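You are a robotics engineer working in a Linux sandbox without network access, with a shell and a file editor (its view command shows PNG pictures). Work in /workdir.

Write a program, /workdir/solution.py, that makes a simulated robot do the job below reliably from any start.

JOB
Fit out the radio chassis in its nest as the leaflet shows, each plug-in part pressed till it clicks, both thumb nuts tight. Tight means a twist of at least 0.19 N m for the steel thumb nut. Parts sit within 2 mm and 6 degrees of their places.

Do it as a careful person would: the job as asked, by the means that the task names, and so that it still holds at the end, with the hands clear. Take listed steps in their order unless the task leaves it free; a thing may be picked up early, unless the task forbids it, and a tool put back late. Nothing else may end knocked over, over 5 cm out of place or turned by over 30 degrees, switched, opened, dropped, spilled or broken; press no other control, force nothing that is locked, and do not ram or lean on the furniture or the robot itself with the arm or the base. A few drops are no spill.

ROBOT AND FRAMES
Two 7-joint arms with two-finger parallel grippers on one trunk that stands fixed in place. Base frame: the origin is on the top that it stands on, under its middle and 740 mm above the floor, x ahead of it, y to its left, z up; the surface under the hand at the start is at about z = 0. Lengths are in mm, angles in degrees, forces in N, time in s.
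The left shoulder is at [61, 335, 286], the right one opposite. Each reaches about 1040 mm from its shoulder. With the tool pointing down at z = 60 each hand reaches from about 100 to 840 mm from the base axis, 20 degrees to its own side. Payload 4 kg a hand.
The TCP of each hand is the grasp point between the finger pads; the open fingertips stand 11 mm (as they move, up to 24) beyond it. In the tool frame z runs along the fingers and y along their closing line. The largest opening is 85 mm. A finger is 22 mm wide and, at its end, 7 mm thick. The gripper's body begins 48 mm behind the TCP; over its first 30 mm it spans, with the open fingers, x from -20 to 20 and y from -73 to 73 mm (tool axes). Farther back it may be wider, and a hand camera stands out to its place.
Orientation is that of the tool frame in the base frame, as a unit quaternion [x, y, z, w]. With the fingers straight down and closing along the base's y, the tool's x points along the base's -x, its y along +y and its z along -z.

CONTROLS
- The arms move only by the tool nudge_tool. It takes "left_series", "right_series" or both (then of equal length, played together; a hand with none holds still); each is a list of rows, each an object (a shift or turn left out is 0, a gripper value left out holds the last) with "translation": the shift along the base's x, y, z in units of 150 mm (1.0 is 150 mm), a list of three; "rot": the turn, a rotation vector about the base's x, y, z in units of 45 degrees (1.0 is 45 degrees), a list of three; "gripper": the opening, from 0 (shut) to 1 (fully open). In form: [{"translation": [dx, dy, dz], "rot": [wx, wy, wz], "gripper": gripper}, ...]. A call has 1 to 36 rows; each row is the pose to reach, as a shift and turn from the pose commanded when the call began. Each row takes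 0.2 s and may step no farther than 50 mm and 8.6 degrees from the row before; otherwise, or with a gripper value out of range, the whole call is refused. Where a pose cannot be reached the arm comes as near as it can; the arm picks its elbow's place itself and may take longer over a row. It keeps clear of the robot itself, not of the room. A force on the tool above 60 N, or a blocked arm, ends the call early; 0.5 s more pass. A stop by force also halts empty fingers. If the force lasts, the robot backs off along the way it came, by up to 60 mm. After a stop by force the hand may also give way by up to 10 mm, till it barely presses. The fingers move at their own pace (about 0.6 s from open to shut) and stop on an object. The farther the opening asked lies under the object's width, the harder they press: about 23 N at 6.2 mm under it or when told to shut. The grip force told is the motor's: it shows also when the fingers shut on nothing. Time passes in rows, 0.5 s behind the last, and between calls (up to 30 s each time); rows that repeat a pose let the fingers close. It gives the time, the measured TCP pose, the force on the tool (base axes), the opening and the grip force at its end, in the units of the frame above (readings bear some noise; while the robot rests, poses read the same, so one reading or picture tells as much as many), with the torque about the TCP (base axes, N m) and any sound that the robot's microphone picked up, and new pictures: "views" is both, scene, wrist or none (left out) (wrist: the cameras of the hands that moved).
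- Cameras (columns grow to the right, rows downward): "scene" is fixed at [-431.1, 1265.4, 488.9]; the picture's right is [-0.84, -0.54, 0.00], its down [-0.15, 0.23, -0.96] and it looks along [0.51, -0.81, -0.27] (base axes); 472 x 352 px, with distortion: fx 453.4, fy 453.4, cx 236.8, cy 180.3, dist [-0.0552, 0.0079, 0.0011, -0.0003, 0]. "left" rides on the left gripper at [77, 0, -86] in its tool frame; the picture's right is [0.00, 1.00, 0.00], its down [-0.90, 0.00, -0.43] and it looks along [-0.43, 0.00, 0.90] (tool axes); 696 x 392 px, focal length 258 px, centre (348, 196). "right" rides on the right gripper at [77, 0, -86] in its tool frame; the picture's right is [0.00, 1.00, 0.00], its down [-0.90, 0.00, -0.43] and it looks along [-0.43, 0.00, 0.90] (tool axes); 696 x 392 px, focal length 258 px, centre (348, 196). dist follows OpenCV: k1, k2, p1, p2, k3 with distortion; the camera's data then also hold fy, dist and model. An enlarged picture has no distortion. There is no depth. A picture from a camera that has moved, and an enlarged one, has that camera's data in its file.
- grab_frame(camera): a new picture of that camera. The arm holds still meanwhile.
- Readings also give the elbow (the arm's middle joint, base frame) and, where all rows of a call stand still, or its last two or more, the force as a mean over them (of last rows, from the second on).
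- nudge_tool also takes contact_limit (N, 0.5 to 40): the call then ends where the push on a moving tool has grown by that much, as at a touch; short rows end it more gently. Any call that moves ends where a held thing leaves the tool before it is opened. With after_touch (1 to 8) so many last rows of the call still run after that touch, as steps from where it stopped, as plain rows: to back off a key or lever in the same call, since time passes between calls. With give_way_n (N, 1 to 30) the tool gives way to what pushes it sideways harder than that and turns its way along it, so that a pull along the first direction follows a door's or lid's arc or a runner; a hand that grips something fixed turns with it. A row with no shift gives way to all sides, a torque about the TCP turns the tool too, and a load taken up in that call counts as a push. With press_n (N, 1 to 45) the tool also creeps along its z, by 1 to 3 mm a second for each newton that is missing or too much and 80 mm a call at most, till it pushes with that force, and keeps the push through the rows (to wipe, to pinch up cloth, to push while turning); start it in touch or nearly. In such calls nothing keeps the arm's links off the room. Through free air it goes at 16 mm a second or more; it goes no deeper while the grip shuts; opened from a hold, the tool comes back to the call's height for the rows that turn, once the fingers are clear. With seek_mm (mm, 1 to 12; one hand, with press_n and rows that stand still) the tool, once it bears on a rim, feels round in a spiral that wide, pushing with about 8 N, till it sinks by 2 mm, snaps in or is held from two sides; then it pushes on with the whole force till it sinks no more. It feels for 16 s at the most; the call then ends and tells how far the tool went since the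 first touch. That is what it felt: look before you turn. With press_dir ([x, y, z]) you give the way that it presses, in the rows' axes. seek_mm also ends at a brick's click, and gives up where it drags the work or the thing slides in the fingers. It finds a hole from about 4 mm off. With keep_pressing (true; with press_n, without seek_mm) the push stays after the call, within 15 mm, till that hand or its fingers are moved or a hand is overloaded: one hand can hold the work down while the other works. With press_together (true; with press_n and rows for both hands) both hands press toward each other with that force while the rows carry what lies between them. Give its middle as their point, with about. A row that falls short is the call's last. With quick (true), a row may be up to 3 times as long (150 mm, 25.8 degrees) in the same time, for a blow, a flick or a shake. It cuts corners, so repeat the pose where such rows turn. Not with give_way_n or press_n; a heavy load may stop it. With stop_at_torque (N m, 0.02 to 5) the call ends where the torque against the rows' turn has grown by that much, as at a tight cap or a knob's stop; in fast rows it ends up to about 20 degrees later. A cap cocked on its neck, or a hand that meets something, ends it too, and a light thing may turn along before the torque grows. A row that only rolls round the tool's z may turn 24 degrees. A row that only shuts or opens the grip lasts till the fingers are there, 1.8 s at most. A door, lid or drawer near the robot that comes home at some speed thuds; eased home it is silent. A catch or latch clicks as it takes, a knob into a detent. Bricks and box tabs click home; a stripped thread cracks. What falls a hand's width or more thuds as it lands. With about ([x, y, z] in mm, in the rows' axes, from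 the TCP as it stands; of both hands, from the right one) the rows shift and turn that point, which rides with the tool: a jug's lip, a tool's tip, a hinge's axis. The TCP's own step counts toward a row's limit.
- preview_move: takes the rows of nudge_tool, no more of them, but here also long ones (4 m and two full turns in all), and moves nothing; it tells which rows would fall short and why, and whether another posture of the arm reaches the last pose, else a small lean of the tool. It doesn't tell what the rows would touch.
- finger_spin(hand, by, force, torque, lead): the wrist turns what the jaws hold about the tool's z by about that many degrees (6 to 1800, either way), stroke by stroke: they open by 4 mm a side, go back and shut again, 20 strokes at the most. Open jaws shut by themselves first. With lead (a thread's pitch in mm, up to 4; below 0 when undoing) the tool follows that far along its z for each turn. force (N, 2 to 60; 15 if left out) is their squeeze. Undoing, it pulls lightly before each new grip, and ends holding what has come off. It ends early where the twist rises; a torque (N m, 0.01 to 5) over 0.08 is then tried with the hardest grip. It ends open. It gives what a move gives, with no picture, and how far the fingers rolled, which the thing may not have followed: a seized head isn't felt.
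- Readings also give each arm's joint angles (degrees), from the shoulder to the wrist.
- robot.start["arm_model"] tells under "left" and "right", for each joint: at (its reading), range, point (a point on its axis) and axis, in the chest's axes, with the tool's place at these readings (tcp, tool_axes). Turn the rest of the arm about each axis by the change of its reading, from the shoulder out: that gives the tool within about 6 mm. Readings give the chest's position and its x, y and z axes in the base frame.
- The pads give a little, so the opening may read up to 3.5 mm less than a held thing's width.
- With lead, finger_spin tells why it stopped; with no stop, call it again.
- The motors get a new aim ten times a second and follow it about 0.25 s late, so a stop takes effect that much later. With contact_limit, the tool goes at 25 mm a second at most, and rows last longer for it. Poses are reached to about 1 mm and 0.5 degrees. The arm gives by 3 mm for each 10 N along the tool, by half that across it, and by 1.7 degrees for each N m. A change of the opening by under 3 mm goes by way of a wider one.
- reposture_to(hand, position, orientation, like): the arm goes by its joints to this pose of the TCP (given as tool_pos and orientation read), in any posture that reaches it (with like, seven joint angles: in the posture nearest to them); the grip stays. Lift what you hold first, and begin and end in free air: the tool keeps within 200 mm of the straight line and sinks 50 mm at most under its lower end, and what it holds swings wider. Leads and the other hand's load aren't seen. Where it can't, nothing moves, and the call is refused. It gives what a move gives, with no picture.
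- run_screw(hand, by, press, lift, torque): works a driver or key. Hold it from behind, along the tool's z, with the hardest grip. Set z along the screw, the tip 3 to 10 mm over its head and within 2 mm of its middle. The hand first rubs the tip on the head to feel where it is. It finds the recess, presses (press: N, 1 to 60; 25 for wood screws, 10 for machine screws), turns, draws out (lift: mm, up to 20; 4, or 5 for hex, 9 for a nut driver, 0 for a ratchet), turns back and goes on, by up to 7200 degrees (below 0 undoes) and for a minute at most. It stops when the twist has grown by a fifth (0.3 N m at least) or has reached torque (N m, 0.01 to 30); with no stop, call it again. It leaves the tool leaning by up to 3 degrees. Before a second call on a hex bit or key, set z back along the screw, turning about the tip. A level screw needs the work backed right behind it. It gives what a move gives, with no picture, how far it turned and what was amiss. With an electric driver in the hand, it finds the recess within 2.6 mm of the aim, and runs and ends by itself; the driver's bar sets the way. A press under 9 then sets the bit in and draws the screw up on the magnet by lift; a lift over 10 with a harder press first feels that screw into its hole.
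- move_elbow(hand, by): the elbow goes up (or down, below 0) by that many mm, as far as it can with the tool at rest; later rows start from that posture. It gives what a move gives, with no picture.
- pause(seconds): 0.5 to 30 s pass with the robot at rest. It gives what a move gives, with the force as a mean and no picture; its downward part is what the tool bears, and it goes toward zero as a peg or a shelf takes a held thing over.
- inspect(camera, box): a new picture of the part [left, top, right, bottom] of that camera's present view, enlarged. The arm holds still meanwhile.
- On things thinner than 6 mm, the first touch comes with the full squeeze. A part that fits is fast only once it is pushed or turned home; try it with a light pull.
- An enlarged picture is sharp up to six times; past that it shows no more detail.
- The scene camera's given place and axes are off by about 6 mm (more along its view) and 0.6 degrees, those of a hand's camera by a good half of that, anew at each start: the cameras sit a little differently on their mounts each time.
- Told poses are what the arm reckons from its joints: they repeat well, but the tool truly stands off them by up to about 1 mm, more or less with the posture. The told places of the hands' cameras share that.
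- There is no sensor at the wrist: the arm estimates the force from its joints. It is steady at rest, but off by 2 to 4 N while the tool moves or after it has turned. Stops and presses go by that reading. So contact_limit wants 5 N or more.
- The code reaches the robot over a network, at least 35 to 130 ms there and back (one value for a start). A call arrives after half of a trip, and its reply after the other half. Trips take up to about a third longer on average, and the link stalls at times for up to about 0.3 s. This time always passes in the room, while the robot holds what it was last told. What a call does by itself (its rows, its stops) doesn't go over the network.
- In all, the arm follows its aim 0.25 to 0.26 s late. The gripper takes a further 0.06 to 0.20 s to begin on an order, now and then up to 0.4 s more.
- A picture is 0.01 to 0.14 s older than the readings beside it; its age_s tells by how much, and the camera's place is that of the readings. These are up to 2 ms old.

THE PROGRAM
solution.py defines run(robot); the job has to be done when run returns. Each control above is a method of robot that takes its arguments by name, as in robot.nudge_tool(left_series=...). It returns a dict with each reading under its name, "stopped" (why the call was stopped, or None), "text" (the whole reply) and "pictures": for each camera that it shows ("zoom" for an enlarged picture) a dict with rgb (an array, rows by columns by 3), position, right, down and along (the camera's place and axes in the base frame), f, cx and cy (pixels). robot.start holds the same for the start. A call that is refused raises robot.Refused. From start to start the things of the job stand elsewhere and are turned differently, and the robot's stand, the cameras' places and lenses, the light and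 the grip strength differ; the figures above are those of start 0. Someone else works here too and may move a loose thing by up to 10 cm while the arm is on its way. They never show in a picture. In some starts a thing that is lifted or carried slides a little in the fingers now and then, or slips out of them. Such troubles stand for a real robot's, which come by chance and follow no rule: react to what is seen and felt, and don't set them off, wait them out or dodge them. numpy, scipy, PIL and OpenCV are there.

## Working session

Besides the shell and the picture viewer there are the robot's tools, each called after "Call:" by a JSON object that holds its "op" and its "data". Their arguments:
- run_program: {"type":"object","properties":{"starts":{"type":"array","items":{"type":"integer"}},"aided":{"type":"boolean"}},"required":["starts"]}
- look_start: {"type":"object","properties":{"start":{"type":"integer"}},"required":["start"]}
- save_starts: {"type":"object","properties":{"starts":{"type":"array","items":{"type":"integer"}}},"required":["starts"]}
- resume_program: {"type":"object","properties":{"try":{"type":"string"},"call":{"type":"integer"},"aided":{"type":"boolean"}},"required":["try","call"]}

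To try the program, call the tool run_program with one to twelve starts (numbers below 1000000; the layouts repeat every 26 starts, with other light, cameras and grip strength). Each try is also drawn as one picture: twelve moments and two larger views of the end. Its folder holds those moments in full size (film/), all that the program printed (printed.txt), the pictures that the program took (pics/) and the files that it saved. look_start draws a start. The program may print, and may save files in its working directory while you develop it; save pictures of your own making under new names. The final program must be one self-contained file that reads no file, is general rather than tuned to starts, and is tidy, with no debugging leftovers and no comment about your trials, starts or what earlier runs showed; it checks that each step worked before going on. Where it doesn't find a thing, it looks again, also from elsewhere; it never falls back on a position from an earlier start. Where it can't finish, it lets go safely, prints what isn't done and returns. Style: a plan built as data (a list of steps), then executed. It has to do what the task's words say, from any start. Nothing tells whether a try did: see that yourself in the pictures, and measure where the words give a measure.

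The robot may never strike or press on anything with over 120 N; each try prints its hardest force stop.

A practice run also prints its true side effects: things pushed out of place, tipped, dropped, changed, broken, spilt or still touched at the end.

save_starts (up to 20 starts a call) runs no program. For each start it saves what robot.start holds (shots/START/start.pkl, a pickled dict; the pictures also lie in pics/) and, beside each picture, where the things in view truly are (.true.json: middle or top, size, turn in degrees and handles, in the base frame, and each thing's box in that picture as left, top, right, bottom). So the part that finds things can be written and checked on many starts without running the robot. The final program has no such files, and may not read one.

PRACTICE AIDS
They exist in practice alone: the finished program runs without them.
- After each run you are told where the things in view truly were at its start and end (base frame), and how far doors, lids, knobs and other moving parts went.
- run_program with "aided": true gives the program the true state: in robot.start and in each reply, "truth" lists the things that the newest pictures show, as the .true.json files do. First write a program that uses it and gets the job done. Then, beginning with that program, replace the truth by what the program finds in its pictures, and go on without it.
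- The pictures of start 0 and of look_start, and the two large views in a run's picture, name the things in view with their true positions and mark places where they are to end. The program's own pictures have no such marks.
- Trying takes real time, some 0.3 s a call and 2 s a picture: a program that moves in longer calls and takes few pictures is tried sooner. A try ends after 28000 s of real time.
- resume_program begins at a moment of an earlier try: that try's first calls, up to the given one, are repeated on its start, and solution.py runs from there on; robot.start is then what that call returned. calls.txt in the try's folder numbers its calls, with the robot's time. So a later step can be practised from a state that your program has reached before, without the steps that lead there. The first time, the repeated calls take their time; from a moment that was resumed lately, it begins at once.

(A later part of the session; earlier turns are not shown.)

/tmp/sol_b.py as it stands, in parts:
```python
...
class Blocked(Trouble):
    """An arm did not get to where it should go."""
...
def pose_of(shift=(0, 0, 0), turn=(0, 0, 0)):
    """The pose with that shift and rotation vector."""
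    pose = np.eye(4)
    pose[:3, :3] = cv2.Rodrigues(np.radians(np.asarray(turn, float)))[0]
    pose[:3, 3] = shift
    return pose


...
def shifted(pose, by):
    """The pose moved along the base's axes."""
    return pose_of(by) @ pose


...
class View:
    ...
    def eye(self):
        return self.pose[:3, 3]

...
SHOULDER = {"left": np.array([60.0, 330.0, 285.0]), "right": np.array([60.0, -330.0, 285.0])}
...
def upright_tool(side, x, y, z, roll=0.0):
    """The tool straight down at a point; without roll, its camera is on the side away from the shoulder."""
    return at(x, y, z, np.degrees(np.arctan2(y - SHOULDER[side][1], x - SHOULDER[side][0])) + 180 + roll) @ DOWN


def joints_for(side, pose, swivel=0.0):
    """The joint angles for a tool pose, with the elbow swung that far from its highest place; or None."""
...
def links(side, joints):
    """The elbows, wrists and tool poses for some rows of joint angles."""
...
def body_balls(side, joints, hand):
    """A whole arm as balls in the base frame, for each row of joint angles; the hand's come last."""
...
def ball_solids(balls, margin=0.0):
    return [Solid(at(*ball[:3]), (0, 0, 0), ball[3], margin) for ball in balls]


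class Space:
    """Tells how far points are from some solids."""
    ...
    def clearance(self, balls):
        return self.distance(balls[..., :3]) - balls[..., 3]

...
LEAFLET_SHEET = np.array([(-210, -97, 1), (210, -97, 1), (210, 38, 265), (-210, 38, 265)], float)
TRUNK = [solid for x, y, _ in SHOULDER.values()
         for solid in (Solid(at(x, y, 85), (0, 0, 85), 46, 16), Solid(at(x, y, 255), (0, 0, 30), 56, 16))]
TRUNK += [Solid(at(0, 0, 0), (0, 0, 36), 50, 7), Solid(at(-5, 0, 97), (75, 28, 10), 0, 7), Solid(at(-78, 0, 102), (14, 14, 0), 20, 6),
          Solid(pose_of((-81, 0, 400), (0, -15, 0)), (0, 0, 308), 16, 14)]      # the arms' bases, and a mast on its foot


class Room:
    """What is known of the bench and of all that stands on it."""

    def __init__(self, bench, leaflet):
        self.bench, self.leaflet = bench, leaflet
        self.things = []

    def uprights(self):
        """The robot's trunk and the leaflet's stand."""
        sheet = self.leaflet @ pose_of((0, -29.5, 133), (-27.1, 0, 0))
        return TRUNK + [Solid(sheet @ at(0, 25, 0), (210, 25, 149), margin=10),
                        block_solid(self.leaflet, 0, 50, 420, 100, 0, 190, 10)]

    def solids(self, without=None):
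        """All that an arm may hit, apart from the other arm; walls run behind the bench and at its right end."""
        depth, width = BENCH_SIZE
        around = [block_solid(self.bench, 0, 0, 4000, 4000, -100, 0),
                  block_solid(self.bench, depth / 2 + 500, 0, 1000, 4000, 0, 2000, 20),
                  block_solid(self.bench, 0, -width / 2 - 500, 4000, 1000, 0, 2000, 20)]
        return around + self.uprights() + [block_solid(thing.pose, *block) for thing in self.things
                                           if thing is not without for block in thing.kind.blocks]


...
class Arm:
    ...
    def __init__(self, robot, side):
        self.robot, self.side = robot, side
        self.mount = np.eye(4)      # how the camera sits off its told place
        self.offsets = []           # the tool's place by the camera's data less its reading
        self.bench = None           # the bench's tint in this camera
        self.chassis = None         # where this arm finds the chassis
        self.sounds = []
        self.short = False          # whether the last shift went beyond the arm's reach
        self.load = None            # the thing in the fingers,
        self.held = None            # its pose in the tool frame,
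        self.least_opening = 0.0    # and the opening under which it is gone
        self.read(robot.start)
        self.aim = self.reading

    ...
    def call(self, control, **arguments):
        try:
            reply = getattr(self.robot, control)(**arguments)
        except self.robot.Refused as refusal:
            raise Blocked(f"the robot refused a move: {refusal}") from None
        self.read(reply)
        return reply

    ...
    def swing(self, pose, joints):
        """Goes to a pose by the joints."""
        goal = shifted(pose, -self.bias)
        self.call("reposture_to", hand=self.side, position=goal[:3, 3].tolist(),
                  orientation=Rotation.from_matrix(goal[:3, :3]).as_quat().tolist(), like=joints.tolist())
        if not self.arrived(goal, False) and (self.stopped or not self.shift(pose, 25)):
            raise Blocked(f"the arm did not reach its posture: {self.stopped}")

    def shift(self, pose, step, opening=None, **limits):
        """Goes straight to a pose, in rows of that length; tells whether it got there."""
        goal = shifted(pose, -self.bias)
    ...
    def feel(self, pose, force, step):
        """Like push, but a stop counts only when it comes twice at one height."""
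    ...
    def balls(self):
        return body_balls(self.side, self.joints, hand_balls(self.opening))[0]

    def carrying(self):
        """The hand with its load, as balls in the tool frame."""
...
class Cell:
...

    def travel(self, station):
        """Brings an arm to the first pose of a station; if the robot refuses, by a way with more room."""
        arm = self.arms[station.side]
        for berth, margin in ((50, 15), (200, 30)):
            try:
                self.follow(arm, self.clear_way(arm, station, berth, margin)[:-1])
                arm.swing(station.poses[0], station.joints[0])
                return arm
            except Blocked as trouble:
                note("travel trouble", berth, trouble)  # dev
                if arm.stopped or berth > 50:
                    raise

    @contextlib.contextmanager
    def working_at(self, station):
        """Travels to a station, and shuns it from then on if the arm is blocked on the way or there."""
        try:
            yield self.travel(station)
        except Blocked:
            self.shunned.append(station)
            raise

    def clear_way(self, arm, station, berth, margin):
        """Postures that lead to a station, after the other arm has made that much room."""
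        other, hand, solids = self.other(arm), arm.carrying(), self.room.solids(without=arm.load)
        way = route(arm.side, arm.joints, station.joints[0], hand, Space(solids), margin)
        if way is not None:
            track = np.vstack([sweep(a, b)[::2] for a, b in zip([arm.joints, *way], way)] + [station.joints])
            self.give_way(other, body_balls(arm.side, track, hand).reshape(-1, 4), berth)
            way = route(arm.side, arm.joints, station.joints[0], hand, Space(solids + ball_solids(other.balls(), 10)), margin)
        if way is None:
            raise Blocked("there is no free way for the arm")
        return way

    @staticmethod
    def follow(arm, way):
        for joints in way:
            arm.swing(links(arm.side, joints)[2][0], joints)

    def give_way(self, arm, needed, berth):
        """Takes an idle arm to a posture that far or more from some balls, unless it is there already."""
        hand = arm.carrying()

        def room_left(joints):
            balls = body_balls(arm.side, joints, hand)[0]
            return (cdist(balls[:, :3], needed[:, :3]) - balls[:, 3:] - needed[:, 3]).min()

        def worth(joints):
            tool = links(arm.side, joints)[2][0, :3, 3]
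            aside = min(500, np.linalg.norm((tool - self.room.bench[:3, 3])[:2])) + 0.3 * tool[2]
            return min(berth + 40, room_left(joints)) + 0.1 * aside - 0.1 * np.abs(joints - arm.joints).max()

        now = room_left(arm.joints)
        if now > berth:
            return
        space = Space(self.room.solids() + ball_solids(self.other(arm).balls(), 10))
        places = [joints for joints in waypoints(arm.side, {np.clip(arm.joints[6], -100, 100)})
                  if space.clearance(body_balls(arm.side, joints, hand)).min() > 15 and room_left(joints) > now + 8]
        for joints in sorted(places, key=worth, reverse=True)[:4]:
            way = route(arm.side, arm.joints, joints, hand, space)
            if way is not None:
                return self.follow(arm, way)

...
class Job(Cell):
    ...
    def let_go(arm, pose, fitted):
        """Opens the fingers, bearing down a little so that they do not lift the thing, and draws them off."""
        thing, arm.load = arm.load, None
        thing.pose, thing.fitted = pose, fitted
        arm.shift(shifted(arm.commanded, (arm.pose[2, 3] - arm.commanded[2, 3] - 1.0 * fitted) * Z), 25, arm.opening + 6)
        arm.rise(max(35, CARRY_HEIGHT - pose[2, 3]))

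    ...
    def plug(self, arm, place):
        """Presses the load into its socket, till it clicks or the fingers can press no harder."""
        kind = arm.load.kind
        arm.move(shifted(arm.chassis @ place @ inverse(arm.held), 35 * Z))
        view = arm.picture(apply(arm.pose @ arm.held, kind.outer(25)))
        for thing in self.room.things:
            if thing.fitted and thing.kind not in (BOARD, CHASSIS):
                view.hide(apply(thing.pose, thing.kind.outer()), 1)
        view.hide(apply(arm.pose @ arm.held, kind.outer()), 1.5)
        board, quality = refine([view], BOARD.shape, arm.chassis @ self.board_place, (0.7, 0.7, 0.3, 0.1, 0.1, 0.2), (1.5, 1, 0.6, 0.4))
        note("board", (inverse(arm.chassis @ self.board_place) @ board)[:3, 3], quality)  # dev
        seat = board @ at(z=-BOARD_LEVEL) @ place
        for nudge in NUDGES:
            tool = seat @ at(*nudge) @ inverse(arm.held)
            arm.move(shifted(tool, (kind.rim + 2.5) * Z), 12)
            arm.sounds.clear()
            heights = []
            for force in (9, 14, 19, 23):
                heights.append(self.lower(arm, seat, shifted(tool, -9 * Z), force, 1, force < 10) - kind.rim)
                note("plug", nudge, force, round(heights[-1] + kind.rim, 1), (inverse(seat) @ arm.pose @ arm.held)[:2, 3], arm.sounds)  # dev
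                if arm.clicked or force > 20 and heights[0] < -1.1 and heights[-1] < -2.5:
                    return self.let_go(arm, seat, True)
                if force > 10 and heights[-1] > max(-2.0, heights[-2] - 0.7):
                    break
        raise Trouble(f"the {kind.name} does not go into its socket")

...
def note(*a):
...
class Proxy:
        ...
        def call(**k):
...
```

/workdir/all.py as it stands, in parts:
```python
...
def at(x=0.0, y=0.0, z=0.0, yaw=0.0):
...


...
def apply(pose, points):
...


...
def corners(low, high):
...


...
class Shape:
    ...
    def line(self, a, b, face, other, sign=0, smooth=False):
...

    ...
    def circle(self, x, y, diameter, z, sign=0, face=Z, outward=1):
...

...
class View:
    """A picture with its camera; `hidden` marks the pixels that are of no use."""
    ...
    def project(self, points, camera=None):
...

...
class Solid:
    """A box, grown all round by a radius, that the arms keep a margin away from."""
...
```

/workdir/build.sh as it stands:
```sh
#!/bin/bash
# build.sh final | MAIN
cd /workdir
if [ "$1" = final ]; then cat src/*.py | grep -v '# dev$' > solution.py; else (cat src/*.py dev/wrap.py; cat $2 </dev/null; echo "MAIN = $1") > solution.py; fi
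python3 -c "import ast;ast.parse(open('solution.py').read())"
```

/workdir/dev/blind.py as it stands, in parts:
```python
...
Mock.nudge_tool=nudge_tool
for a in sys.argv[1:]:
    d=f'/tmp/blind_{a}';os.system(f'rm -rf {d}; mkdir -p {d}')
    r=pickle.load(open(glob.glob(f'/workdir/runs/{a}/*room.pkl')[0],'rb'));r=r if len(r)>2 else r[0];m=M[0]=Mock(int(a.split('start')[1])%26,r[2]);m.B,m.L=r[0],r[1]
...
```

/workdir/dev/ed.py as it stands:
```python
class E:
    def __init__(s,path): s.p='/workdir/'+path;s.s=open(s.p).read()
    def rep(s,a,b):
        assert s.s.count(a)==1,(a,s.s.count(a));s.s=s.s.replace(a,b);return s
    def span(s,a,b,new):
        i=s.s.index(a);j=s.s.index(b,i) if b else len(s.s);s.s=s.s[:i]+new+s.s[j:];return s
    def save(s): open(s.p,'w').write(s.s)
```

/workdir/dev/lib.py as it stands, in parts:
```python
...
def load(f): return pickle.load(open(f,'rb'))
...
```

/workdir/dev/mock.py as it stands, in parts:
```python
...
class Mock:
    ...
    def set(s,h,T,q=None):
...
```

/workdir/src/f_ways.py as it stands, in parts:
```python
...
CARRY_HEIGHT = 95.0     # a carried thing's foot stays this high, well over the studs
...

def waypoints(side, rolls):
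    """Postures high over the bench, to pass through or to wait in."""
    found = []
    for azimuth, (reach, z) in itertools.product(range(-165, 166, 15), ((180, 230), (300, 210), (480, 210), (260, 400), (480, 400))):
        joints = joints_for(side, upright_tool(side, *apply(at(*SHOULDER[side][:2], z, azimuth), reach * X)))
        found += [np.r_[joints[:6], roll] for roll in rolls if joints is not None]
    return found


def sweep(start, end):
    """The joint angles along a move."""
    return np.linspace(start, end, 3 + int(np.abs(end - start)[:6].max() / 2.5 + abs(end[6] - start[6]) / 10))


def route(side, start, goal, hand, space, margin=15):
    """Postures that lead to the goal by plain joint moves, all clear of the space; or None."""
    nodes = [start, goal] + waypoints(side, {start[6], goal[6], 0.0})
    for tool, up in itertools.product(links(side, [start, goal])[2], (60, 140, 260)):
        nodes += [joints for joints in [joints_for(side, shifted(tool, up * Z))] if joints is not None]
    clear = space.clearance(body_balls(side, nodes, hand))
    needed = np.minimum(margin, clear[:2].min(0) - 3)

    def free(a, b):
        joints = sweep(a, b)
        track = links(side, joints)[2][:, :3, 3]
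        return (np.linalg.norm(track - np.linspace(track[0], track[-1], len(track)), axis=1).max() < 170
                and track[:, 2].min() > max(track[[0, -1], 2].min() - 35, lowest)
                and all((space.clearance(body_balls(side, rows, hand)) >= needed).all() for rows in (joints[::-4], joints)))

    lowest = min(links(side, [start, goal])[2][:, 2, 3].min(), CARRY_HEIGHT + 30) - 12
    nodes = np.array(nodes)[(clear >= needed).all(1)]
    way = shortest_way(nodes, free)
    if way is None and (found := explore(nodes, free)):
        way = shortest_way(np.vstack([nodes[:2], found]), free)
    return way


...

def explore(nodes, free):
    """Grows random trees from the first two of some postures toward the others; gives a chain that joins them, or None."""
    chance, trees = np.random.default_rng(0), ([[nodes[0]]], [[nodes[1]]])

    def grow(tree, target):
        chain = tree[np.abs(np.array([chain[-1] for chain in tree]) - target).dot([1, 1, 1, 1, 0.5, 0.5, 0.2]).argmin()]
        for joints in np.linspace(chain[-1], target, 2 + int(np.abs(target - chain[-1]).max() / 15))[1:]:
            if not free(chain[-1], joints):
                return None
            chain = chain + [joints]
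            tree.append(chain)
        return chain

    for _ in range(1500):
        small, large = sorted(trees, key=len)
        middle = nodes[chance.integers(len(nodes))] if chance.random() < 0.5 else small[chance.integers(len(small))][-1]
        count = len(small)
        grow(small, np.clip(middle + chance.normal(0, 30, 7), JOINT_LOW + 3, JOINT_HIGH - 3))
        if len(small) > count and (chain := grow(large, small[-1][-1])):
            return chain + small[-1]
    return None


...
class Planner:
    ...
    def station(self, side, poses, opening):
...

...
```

View /workdir/pics/m.png

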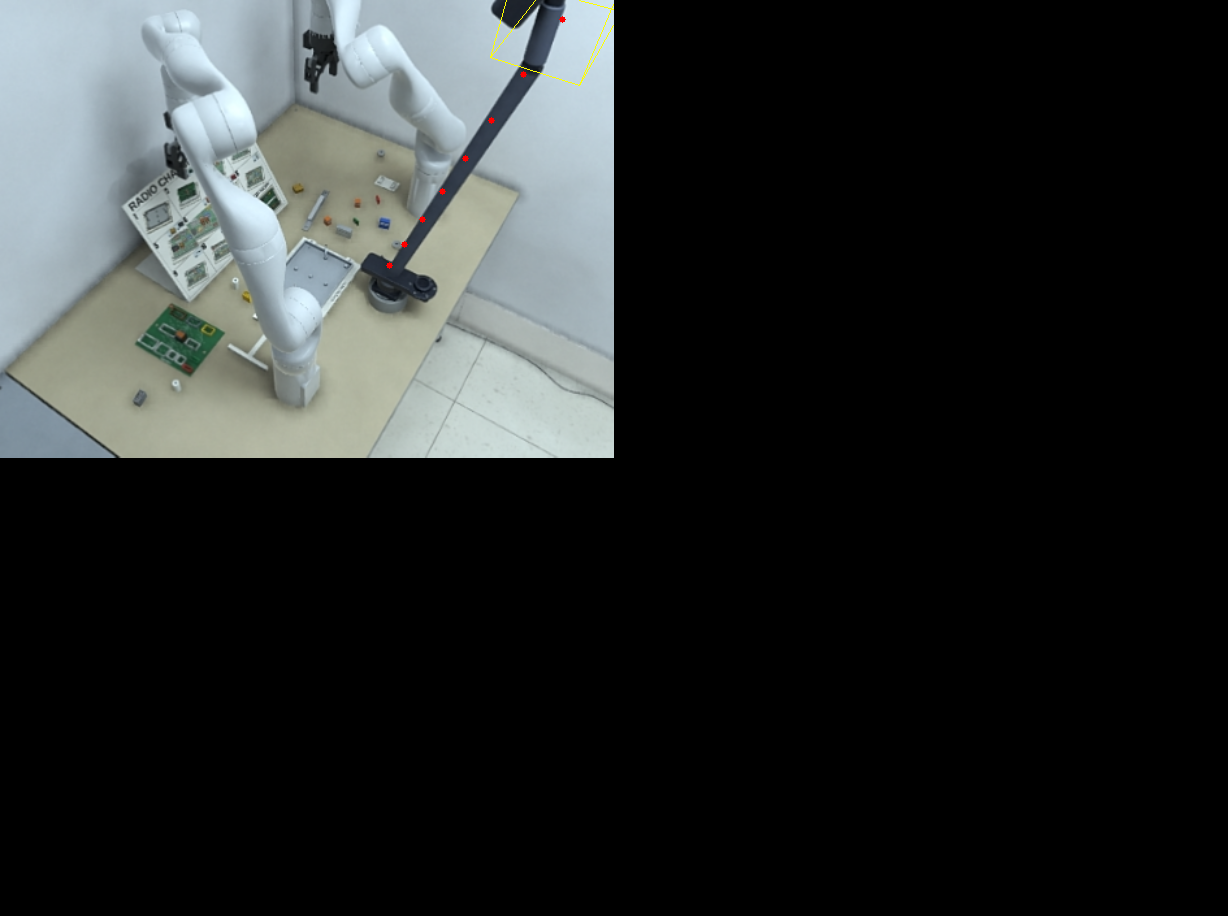

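```bash
cd /workdir; ls runs/028_start142/pics | head -5; cat runs/028_start142/pics/000_scene.json | head -40 | tr -d ' \n'; ls runs/028_start142/film
```

```text
000_left.json
000_left.png
000_right.json
000_right.png
000_scene.json
{"position":[-141.8,43.3,1101.9],"right":[-0.3663,-0.9305,0.0],"down":[-0.8826,0.3475,-0.3167],"along":[0.2947,-0.116,-0.9485],"f":362.7,"cx":236.8,"cy":180.3,"fy":362.6,"dist":[-0.0552,0.0079,0.0011,-0.0003,0],"model":"radial","age_s":0.056}00_0s.png
01_54s.png
02_95s.png
03_139s.png
04_196s.png
05_276s.png
06_431s.png
07_595s.png
08_776s.png
09_914s.png
10_1081s.png
11_1264s.png
```

Call:
{"op": "save_starts", "data": {"starts": [142]}}

```text
shots/142: start.pkl, pics/000_scene.true.json, pics/000_right.true.json, pics/000_left.true.json
```

```bash
cd /workdir/dev; cat > t4.py <<'EOF'
from lib import *
ims=[]
box=Solid(at(-135,0,845),(50,62,50))
for s in (142,21):
    st=load(f'/workdir/shots/{s}/start.pkl');v=View(st['pictures']['scene'])
    im=cv2.resize(v.rgb[:,:,::-1].astype(np.uint8),None,fx=1.4,fy=1.4);P=apply(box.pose,corners(-np.array(box.half),box.half));p=(v.project(P)*1.4).astype(int)
    for i in range(8):
        for j in range(i):
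            if bin(i^j).count('1')==1: cv2.line(im,tuple(p[i]),tuple(p[j]),(0,255,255),1)
    for z in range(700,951,50): cv2.circle(im,tuple((v.project(np.array([[-168,0,z]]))[0]*1.4).astype(int)),3,(0,0,255),-1)
    ims.append(im)
cv2.imwrite('/workdir/pics/m.png',np.hstack(ims))
EOF
python3 t4.py
```

```text
(no output)
```

View /workdir/pics/m.png

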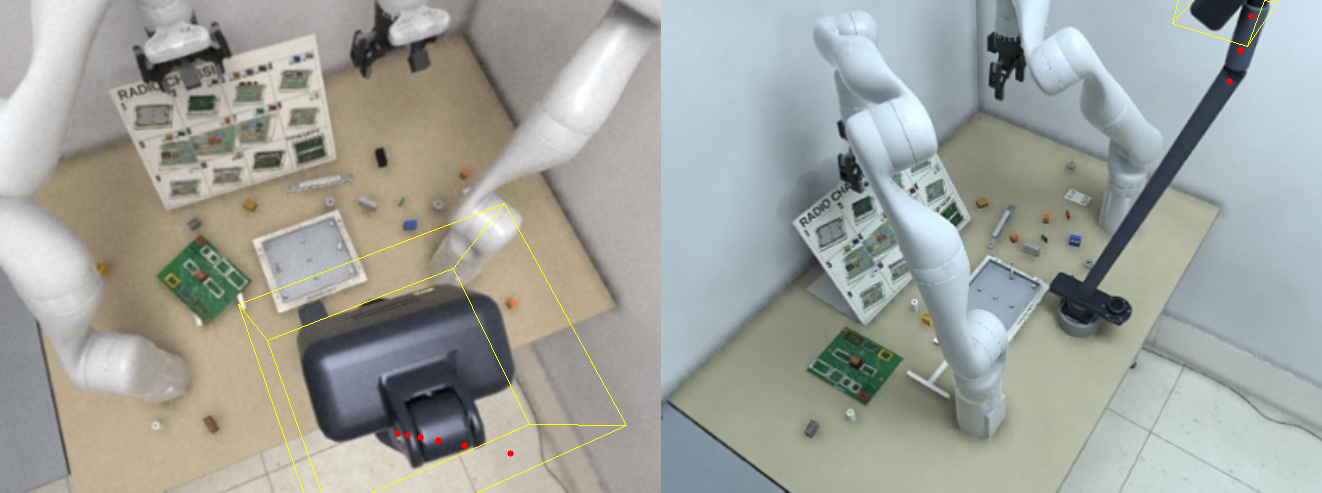

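```bash
cd /workdir; python3 - <<'EOF'
import sys;sys.path.insert(0,'dev')
from ed import E
E('src/e_body.py').span('''TRUNK += [Solid(at(0, 0, 0)''','''

class Room''','''TRUNK += [Solid(at(0, 0, 0), (0, 0, 36), 50, 7), Solid(at(-5, 0, 97), (75, 28, 10), 0, 7), Solid(at(-78, 0, 102), (14, 14, 0), 20, 6),
          Solid(pose_of((-85, 0, 415), (0, -15, 0)), (0, 0, 323), 16, 14), Solid(at(-140, 0, 815), (45, 55, 75), 8, 20)]
''').rep('''TRUNK = [solid for''','''
# The arms' bases, and between them a foot with a bracket and a mast that bears a head.
TRUNK = [solid for''').save()
E('src/f_ways.py').span('def waypoints','def sweep','''def waypoints(side, rolls):
    """Postures over the bench, to pass through or to wait in."""
    places = (180, 230), (270, 140), (300, 210), (480, 140), (480, 210), (260, 400), (480, 400)
    found = []
    for azimuth, (reach, z) in itertools.product(range(-165, 166, 15), places):
        joints = joints_for(side, upright_tool(side, *apply(at(*SHOULDER[side][:2], z, azimuth), reach * X)))
        found += [np.r_[joints[:6], roll] for roll in rolls if joints is not None]
    return found


''').span('def route(','def explore','''def route(arm, goal, space, margin=15):
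    """Postures that lead an arm to the goal by plain joint moves, all clear of the space and low with a load; or None."""
    side, start, hand = arm.side, arm.joints, arm.carrying()
    nodes = [start, goal] + waypoints(side, {start[6], goal[6], 0.0})
    for tool, up in itertools.product(links(side, [start, goal])[2], (60, 140, 260)):
        nodes += [joints for joints in [joints_for(side, shifted(tool, up * Z))] if joints is not None]
    clear = space.clearance(body_balls(side, nodes, hand))
    needed = np.minimum(margin, clear[:2].min(0) - 3)
    lowest = min(links(side, [start, goal])[2][:, 2, 3].min(), CARRY_HEIGHT + 30) - 12

    def free(a, b):
        joints = sweep(a, b)
        track = links(side, joints)[2][:, :3, 3]
        return (np.linalg.norm(track - np.linspace(track[0], track[-1], len(track)), axis=1).max() < 170
                and track[:, 2].min() > max(track[[0, -1], 2].min() - 35, lowest)
                and not any(np.abs(move - [a, b]).max() < 20 for move in arm.refused)
                and all((space.clearance(body_balls(side, rows, hand)) >= needed).all() for rows in (joints[::-4], joints)))

    def way_through(postures):
        heights = links(side, postures)[2][:, 2, 3]
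        return shortest_way(postures, free, np.abs(heights - 140) if arm.load else np.maximum(0, 200 - heights))

    nodes = np.array(nodes)[(clear >= needed).all(1)]
    way = way_through(nodes)
    if way is None and (found := explore(nodes, free)):
        way = way_through(np.vstack([nodes[:2], found]))
    return way


def shortest_way(nodes, free, tolls):
    """The way from the first of some postures to the second, through any of the others at a toll; or None."""
    lengths = np.abs(nodes[:, None] - nodes[None])
    lengths = lengths.max(2) + 0.3 * lengths[..., :6].sum(2) + (30 + tolls) * (1 - np.eye(len(nodes)))
    queue, reached = [(0.0, 0.0, (0,))], set()
    for _ in range(4000):
        if not queue:
            break
        _, length, path = heapq.heappop(queue)
        if path[-1] in reached or len(path) > 1 and not free(*nodes[list(path[-2:])]):
            continue
        if path[-1] == 1:
            return nodes[list(path[1:])]
        reached.add(path[-1])
        for k in set(range(len(nodes))) - reached:
            heapq.heappush(queue, (length + lengths[path[-1], k] + lengths[k, 1], length + lengths[path[-1], k], path + (k,)))
    return None


''').save()
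E('src/h_arm.py').rep('''        self.sounds = []
''','''        self.sounds = []
        self.refused = []           # the last moves by the joints that the robot would not make
''').rep('''        self.call("reposture_to", hand=self.side, position=goal[:3, 3].tolist(),
                  orientation=Rotation.from_matrix(goal[:3, :3]).as_quat().tolist(), like=joints.tolist())
''','''        try:
            self.call("reposture_to", hand=self.side, position=goal[:3, 3].tolist(),
                      orientation=Rotation.from_matrix(goal[:3, :3]).as_quat().tolist(), like=joints.tolist())
        except Blocked:
            self.refused = self.refused[-7:] + [np.array([self.joints, joints])]
            raise
''').save()
E('src/i_cell.py').span('    def travel(','    @contextlib','''    def travel(self, station):
        """Brings an arm to the first pose of a station; if the robot refuses, by other ways with more room."""
        arm = self.arms[station.side]
        for berth, margin in ((50, 15), (100, 25), (200, 30)):
            way = self.clear_way(arm, station, berth, margin)
            try:
                self.follow(arm, way[:-1])
                arm.swing(station.poses[0], station.joints[0])
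                return arm
            except Blocked as trouble:
                note("travel trouble", berth, trouble)  # dev
                if arm.stopped or berth == 200:
                    raise

''').span('    def clear_way','    @staticmethod\n    def follow','''    def clear_way(self, arm, station, berth, margin):
        """Postures that lead to a station, after the other arm has made that much room."""
        other, solids = self.other(arm), self.room.solids(without=arm.load)
        way = route(arm, station.joints[0], Space(solids), margin)
        if way is not None:
            track = np.vstack([sweep(a, b)[::2] for a, b in zip([arm.joints, *way], way)] + [station.joints])
            self.give_way(other, body_balls(arm.side, track, arm.carrying()).reshape(-1, 4), berth)
            way = route(arm, station.joints[0], Space(solids + ball_solids(other.balls(), 10)), margin)
        if way is None:
            raise Blocked("there is no free way for the arm")
        return way

''').rep('''"""Takes an idle arm to a posture that far or more from some balls, unless it is there already."""''',
'''"""Takes an idle arm to a posture on its own side, that far or more from some balls, unless it is there already."""''').rep('''        places = [joints for joints in waypoints(arm.side, {np.clip(arm.joints[6], -100, 100)})
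                  if space.clearance(body_balls(arm.side, joints, hand)).min() > 15 and room_left(joints) > now + 8]
''','''        places = [joints for joints in waypoints(arm.side, {np.clip(arm.joints[6], -100, 100)})
                  if -125 < joints[0] < 50 and links(arm.side, joints)[2][0, 2, 3] > 200 and room_left(joints) > now + 8
                  and space.clearance(body_balls(arm.side, joints, hand)).min() > 15]
''').rep("way = route(arm.side, arm.joints, joints, hand, space)","way = route(arm, joints, space)").save()
E('src/j_job.py').rep('''                    return self.let_go(arm, seat, True)
''','''                    if arm.clicked and heights[-1] + kind.rim > 1:
                        arm.feel(shifted(tool, -9 * Z), 12, 1)
                    return self.let_go(arm, seat, True)
''').save()
EOF
./build.sh plain_run; cp solution.py /tmp/sol_b.py; cat dev/r2.py | head -30; sed -n 1,200p dev/mock.py | grep -n "reposture" -A14 | head -50
```

```text
import sys,os
os.environ.setdefault('SRC','/tmp/sol_b.py')
exec(open('/workdir/dev/mock.py').read().split("if __name__=='__main__'")[0])
import collections
note=lambda *a:None
C=collections.Counter();cases=pickle.load(open('/workdir/dev/route_cases.pkl','rb'));TT=[]
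ex=explore;used=[0]
def explore(*a): used[0]+=1;return ex(*a)
for st,B,L,q,side,T,j in cases:
    room=Room(B,L);sp=Space(room.solids());t=time.time();h=hand_balls(40);used[0]=0
    if sp.clearance(body_balls(side,j,h)).min()<0: C['bad goal']+=1;continue
    w=route(side,q[side],j,h,sp);C[w is not None,used[0]]+=1;TT.append(time.time()-t)
    if w is None or used[0]: print(st,side,T[:3,3].round(),round(tilt_of(T)),j.round(),'from',q[side].round(),round(time.time()-t,1),w is not None and len(w))
print(C,np.percentile(TT,[50,90,100]))
41:    def reposture_to(s,hand,position,orientation,like):
42-        T=pose_of(position);T[:3,:3]=Rotation.from_quat(orientation).as_matrix();s.t+=1.5+abs(np.array(like)-s.q[hand]).max()/16;s.set(hand,T,np.array(like));return s.reply()
43-    def pause(s,seconds): s.t+=seconds;return s.reply()
44-    def floor(s,th):
45-        p=(inverse(s.ch)@th.pose)[:3,3]
46-        for st in PLAN:
47-            if st.kind is th.kind and np.hypot(*(p-st.place)[:2])<1.2: return st.place[2]+(6.6 if st.kind is NUT else 0)
48-        return (30 if abs(p[:2]).max()<70 else 0)+th.pose[2,3]-apply(th.pose,th.kind.outer())[:,2].min()
49-    def nudge_tool(s,left_series=None,right_series=None,contact_limit=None,**k):
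50-        h='left' if left_series else 'right';rows=left_series or right_series;T0=s.T[h];s.t+=.7+.2*len(rows);prev=np.zeros(3);assert len(rows)<=36;text=''
51-        for r in rows:
52-            d=np.array(r.get('translation',[0,0,0]))*150;assert np.linalg.norm(d-prev)<=50;prev=d
53-            T=pose_of(turn=np.array(r.get('rot',[0,0,0]))*45)@T0;T[:3,3]=T0[:3,3]+d;s.set(h,T,s.q[h])
54-            if s.held[h] and contact_limit:
55-                th=s.held[h][0];f=s.floor(th)
```

```bash
cd /workdir; python3 - <<'EOF'
import sys;sys.path.insert(0,'dev')
from ed import E
E('src/i_cell.py').rep('''            way = self.clear_way(arm, station, berth, margin)
            try:
                self.follow(arm, way[:-1])
''','''            try:
                self.follow(arm, self.clear_way(arm, station, berth, margin)[:-1])
''').save()
E('dev/blind.py').rep("for a in sys.argv[1:]:\n","""_ex=explore
def explore(n,f):
    t=time.time();r=_ex(n,f);note('EXPLORE',n[0].round(),n[1].round(),r is not None,round(time.time()-t,1));return r
for a in sys.argv[1:]:
""").save()
EOF
./build.sh plain_run; cp solution.py /tmp/sol_b.py; cd dev
cat > bs.sh <<'EOF'
#!/bin/bash
# blind summary
for a in "$@"; do L=/tmp/blind_$a/log.txt; echo "$a legs $(grep -c ' repos' $L) explore $(grep -c EXPLORE $L) trouble $(grep -c -i trouble $L) shifts $(grep -c 'final False' $L) maxz $(grep ' repos' $L | sed 's/.*-> \[//; s/\].*//' | awk -F, '{if($3>m)m=$3}END{print m}') time $(tail -1 $L | cut -d' ' -f1)"; done
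EOF
chmod +x bs.sh
A="028_start135 028_start138 028_start142 028_start143 028_start144 028_start147 025_start108 025_start118"; B="028_start148 028_start149 028_start150 028_start153 028_start154 028_start155 025_start107 025_start120 025_start125 025_start129"
(SRC=/tmp/sol_b.py timeout 560 python3 blind.py $A > /tmp/o1.txt 2>&1 &) ; SRC=/tmp/sol_b.py timeout 560 python3 blind.py $B > /tmp/o2.txt 2>&1; sleep 10; cat /tmp/o1.txt /tmp/o2.txt | grep -v "^All\|^robot\|: \[\]" | tr '\n' ' '; echo; ./bs.sh $A $B
```

```text
== 028_start135 == 028_start138 == 028_start142 == 028_start143 == 028_start144 == 028_start147 == 025_start108 == 025_start118 == 028_start148 == 028_start149 == 028_start150 == 028_start153 == 028_start154 == 028_start155 == 025_start107 == 025_start120 == 025_start125 == 025_start129 
028_start135 legs 60 explore 0 trouble 0 shifts 2 maxz  400.0 time [1134
028_start138 legs 48 explore 0 trouble 0 shifts 1 maxz  400.0 time [1037
028_start142 legs 58 explore 8 trouble 0 shifts 0 maxz  929.2 time [1095
028_start143 legs 46 explore 0 trouble 0 shifts 1 maxz  400.0 time [1024
028_start144 legs 86 explore 0 trouble 0 shifts 5 maxz  400.0 time [1274
028_start147 legs 59 explore 0 trouble 0 shifts 2 maxz  400.0 time [1133
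025_start108 legs 83 explore 2 trouble 0 shifts 3 maxz  400.0 time [1273
025_start118 legs 84 explore 4 trouble 0 shifts 5 maxz  400.0 time [1261
028_start148 legs 52 explore 0 trouble 0 shifts 1 maxz  400.0 time [1078
028_start149 legs 55 explore 0 trouble 0 shifts 1 maxz  400.0 time [1081
028_start150 legs 41 explore 0 trouble 0 shifts 0 maxz  400.0 time [949
028_start153 legs 52 explore 0 trouble 0 shifts 2 maxz  400.0 time [1073
028_start154 legs 43 explore 0 trouble 0 shifts 0 maxz  400.0 time [1000
028_start155 legs 76 explore 4 trouble 0 shifts 4 maxz  578.4 time [1255
025_start107 legs 49 explore 0 trouble 0 shifts 2 maxz  400.0 time [1082
025_start120 legs 56 explore 0 trouble 0 shifts 0 maxz  400.0 time [1012
025_start125 legs 60 explore 0 trouble 0 shifts 1 maxz  400.0 time [1090
025_start129 legs 74 explore 4 trouble 0 shifts 4 maxz  400.0 time [1247
```

```bash
cd /workdir; f(){ sed 's/\([0-9]\.[0-9]\)[0-9]*/\1/g; s/  */ /g; s/ w .*//' | cut -c1-150; }; for a in 028_start142 028_start155 025_start129; do echo == $a; grep -E "repos|STEP|EXPL" /tmp/blind_$a/log.txt | grep -B2 -A6 EXPL | f; done
```

```text
== 028_start142
[324 #709] r repos [ 75 19 0 123 3 46 13] -> [144.5, -53.6, 128.8]
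[337 #715] STEP orange relay into its socket left pitch 8 8 cost 22 final True [ -63.6 -420.4 0. ] [0. 0. 1.]
[337 #715] EXPLORE [ -15. 24. 0. 59. 0. 97. -100.] [ 97. 70. -21. 25. 23. 80. -22.] True 0.2
[337 #715] EXPLORE [ -15. 24. 0. 59. 0. 97. -100.] [ 97. 70. -21. 25. 23. 80. -22.] True 1.1
[342 #716] l repos [ 45 1 -46 13 58 98 -108] -> [323.4, 98.1, 929.2]
[352 #717] l repos [ 94 37 -52 13 37 70 19] -> [-128.6, -401.2, 700.2]
[356 #718] l repos [100 61 -34 20 4 90 -27] -> [-257.8, -325.6, 285.3]
[359 #719] l repos [ 97 70 -21 25 23 80 -22] -> [-64.9, -407.6, 108.0]
[367 #724] EXPLORE [ 97. 69. -21. 22. 22. 83. -21.] [ 77. 23. 0. 115. -3. 34. 15.] True 0.0
[375 #725] r repos [-30 6 0 120 0 54 13] -> [319.8, -480.0, 210.0]
[375 #725] EXPLORE [ 97. 69. -21. 22. 22. 83. -21.] [ 77. 23. 0. 115. -3. 34. 15.] True 0.1
[379 #726] l repos [ 88 64 -48 49 32 41 -34] -> [-230.0, -454.3, 180.0]
[384 #727] l repos [ 85 10 -24 91 22 57 -12] -> [-4.2, -178.1, 375.6]
[387 #728] l repos [ 77 23 0 115 -3 34 15] -> [144.6, -77.6, 128.8]
[400 #734] STEP green blade fuse into its socket left pitch 0 0 cost 4 final True [ 247.6 -292.3 0. ] [0. 0. 1.]
[406 #735] l repos [ 73 57 0 52 0 72 -22] -> [247.6, -292.4, 108.9]
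[419 #741] l repos [ 77 31 0 101 0 48 13] -> [161.7, -107.0, 128.9]
--
[525 #771] r repos [ 67 19 0 120 -6 34 -153] -> [191.1, 29.4, 139.8]
[539 #779] STEP second spacer onto its stud right pitch 16 16 cost 41 final True [-30.2 368.9 0. ] [0. 0. 1.]
[539 #779] EXPLORE [ 67. 19. -0. 120. -6. 34. -153.] [ 93. 65. -44. 44. 56. 82. 85.] True 0.0
[539 #779] EXPLORE [ 67. 19. -0. 120. -6. 34. -153.] [ 93. 65. -44. 44. 56. 82. 85.] True 0.2
[552 #780] r repos [ 90 37 -27 80 22 73 18] -> [-36.1, 161.3, 188.0]
[557 #781] r repos [ 93 65 -44 44 56 82 85] -> [-52.6, 356.0, 116.2]
[567 #787] EXPLORE [ 93. 64. -44. 42. 55. 85. 87.] [ 67. 19. -0. 122. 8. 54. 18.] True 0.1
[567 #787] EXPLORE [ 93. 64. -44. 42. 55. 85. 87.] [ 67. 19. -0. 122. 8. 54. 18.] True 0.1
[569 #788] r repos [ 97 51 -43 56 45 82 76] -> [-134.2, 276.8, 208.6]
[575 #789] r repos [ 67 19 0 122 8 54 18] -> [191.7, -106.7, 139.1]
[589 #797] STEP bridge onto the spacers right pitch 0 0 cost 1 final True [ 363.7 -130.3 0. ] [0. 0. 1.]
[592 #798] r repos [ 33 25 0 119 0 37 48] -> [363.7, -130.3, 106.0]
[604 #804] r repos [ 66 18 0 125 0 37 25] -> [191.4, -39.9, 126.0]
[616 #812] STEP first thumb nut tight right pitch 0 0 cost 2 final True [ 304.3 -134.0 0. ] [0. 0. 1.]
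== 028_start155
[438 #1565] l repos [ 78 25 0 111 0 44 12] -> [144.7, -56.6, 129.0]
[451 #1571] STEP orange relay into its socket left pitch 40 40 cost 62 final False [ 11.4 -501. 0. ] [0. 0. 1.]
[451 #1571] EXPLORE [ 78. 25. 0. 111. 0. 43. 12.] [ 94. 78. -62. 42. -78. -80. -92.] True 0.1
[455 #1572] r repos [-30 6 0 120 0 54 14] -> [319.8, -480.0, 210.0]
[455 #1572] EXPLORE [ 78. 25. 0. 111. 0. 43. 12.] [ 94. 78. -62. 42. -78. -80. -92.] True 0.2
[459 #1573] l repos [ 90 16 -16 101 -19 30 -27] -> [-136.5, -202.6, 301.3]
[463 #1574] l repos [ 88 52 -34 79 -25 -18 -32] -> [-210.0, -480.1, 269.2]
[469 #1575] l repos [ 94 78 -62 42 -78 -80 -92] -> [-30.5, -458.4, 85.8]
[478 #1581] EXPLORE [ 94. 75. -63. 41. -80. -82. -89.] [ 6. 33. -37. 131. 79. -13. 155.] True 0.0
[482 #1582] r repos [-45 -7 0 96 0 91 14] -> [243.8, -513.8, 400.0]
[482 #1582] EXPLORE [ 94. 75. -63. 41. -80. -82. -89.] [ 6. 33. -37. 131. 79. -13. 155.] True 0.1
[491 #1583] l repos [ 84 33 -37 74 -15 -13 28] -> [-192.6, -451.0, 578.4]
[495 #1584] l repos [ 72 -4 -29 95 3 36 53] -> [-41.5, -193.0, 510.4]
[499 #1585] l repos [ 41 -1 -22 99 15 38 52] -> [338.3, -113.0, 446.7]
[507 #1586] l repos [ 6 33 -37 131 79 -13 155] -> [320.0, -38.4, 123.4]
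[518 #1592] STEP orange relay into its socket left pitch 0 0 cost 3 final True [320. -50. 0.] [0. 0. 1.]
[527 #1593] l repos [ 75 6 0 120 0 54 34] -> [137.6, 40.2, 210.0]
== 025_start129
[433 #2782] l repos [ 78 25 0 111 0 44 13] -> [145.1, -56.4, 129.0]
[446 #2788] STEP orange relay into its socket left pitch 40 40 cost 56 final False [ 11.4 -500.5 0. ] [0. 0. 1.]
[446 #2788] EXPLORE [ 78. 25. 0. 111. 0. 43. 13.] [ 94. 78. -62. 42. -78. -80. 88.] True 0.1
[446 #2788] EXPLORE [ 78. 25. 0. 111. 0. 43. 13.] [ 94. 78. -62. 42. -78. -80. 88.] True 0.1
[450 #2789] l repos [ 92 28 -10 100 -16 32 47] -> [-97.0, -204.0, 182.1]
[456 #2790] l repos [ 92 71 -45 64 -54 -48 83] -> [-129.1, -528.2, 137.2]
[460 #2791] l repos [ 94 78 -62 42 -78 -80 88] -> [-30.4, -457.8, 85.8]
[469 #2797] EXPLORE [ 94. 75. -63. 41. -80. -82. 91.] [ 33. 28. 0. 131. 84. -33. -33.] True 0.0
[474 #2798] r repos [15 -7 0 96 0 91 14] -> [311.1, -262.7, 400.0]
[474 #2798] EXPLORE [ 94. 75. -63. 41. -80. -82. 91.] [ 33. 28. 0. 131. 84. -33. -33.] True 0.2
[481 #2799] l repos [ 83 46 -39 96 -55 -5 42] -> [-233.2, -323.8, 187.7]
[486 #2800] l repos [ 76 22 -11 104 -4 52 15] -> [68.2, -93.2, 185.2]
[493 #2801] l repos [ 33 28 0 131 84 -33 -33] -> [320.0, -38.4, 123.4]
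[504 #2807] STEP orange relay into its socket left pitch 0 0 cost 2 final True [320. -50. 0.] [0. 0. 1.]
[511 #2808] l repos [ 60 6 0 120 0 54 34] -> [210.0, 70.2, 210.0]
[514 #2809] l repos [ 56 34 0 100 0 46 34] -> [320.0, -50.0, 109.0]
```

```bash
cd /workdir && ls && ls runs | tail -5 && wc -l src/*.py solution.py && cat build.sh && cat dev/wrap.py
```

```text
all.py
build.sh
dev
lst.py
lst2.py
pics
runs
shots
solution.py
src
start0
028_start149
028_start150
028_start153
028_start154
028_start155
   104 src/a_head.py
   214 src/b_shape.py
    64 src/c_fit.py
   148 src/d_parts.py
   162 src/e_body.py
   300 src/f_ways.py
   235 src/g_sight.py
   166 src/h_arm.py
   327 src/i_cell.py
   313 src/j_job.py
  2086 solution.py
  4119 total
#!/bin/bash
# build.sh final | MAIN
cd /workdir
if [ "$1" = final ]; then cat src/*.py | grep -v '# dev$' > solution.py; else (cat src/*.py dev/wrap.py; cat $2 </dev/null; echo "MAIN = $1") > solution.py; fi
python3 -c "import ast;ast.parse(open('solution.py').read())"


# ---- development wrapper
import pickle, time, traceback
np.set_printoptions(precision=2, suppress=True, linewidth=200)
CAP = 2600; LOG = None; NOW = [0.0]; COUNT = [0]; CALLS = [0]; TRUTH = [None]
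def note(*a):
    LOG.write(f"[{NOW[0]:.0f} #{CALLS[0]}] " + " ".join(str(x) for x in a).replace('np.float64', '').replace('np.float32', '').replace('array', '') + "\n"); LOG.flush()
def slim(x):
    if isinstance(x, View):
        return dict(view=1, jpg=cv2.imencode('.png', x.rgb.astype(np.uint8))[1], told=x.told, pose=x.pose, f=x.f, middle=x.middle, hidden=np.packbits(x.hidden > 0),
                    bench=None if x.tints is None else tint_of(x.soft[0, 0]) - x.tints[0, 0])
    if isinstance(x, np.ndarray) and x.dtype == bool and x.ndim == 2: return dict(bits=np.packbits(x), shape=x.shape)
    if isinstance(x, (list, tuple)): return [slim(y) for y in x]
    return x
def keep(name, data):
    COUNT[0] += 1
    pickle.dump((slim(data), TRUTH[0]), open(f"{COUNT[0]:03d}_{name}.pkl", "wb")); note("   kept", f"{COUNT[0]:03d}_{name}")
class Proxy:
    def __init__(s, robot): s.r = robot; s.start = robot.start; s.Refused = robot.Refused
    def __getattr__(s, name):
        def call(**k):
            assert NOW[0] < CAP, 'time cap'
            side = k.get('hand') or k.get('camera') or ('left' if 'left_series' in k else 'right' if 'right_series' in k else s.side)
            s.side = side
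            try: r = getattr(s.r, name)(**k)
            except s.r.Refused as e:
                note('   REFUSED', name, k.get('position'), k.get('like'), e); raise
            NOW[0] = r.get('t', NOW[0]); CALLS[0] += 1; TRUTH[0] = r.get('truth', TRUTH[0])
            if name not in ('grab_frame', 'inspect', 'pause'):
                extra = [l for l in r['text'].split('\n') if not l.startswith(('left_', 'right_', 'chest', 't:', 'stopped in', 'left joints', 'right joints', 'truth'))]
                rows = k.get(side + '_series')
                what = f"{np.array(rows[-1].get('translation', [0, 0, 0])) * 150} g={rows[0].get('gripper', -1 / 85) * 85:.0f} lim={k.get('contact_limit')}" if rows else np.round(k['like']).astype(int) if 'like' in k else {a: b for a, b in k.items() if a != 'hand'}
                note('     ', side[0], name[:5], what, '->', r[side + '_tool_pos'], 'w', r[side + '_grip_width'], 'F', r[side + '_contact_force'], *([np.round(r[side + '_joint angles']).astype(int)] if not rows else []), (r['stopped'] or '')[:150], *extra)
            return r
        return call
plain_run = globals().get('run')
def survey_only(robot):
    cell = Cell(robot)
    cell.survey([CHASSIS], cell.room.bench[:3, 3], 100)
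    chassis = cell.room.things[0]
    for arm in sorted(cell.arms.values(), key=lambda arm: np.linalg.norm((arm.pose - chassis.pose)[:2, 3])): cell.calibrate(arm, chassis)
    try: cell.survey([step.kind for step in PLAN])
    finally:
        pickle.dump((cell.room.bench, cell.room.leaflet, [(t.kind.name, t.pose) for t in cell.room.things], cell.cells, cell.seen_bare), open('room.pkl', 'wb'))
        print('found', len(cell.room.things), 'at', NOW[0])
def run(robot):
    global LOG
    LOG = open('log.txt', 'w'); t = time.time()
    try: MAIN(Proxy(robot))
    except Exception as e: print('CRASH', repr(e)[:200]); note(traceback.format_exc())
    print('robot time', NOW[0], 'real', round(time.time() - t), 'cpu', round(time.process_time()))
```

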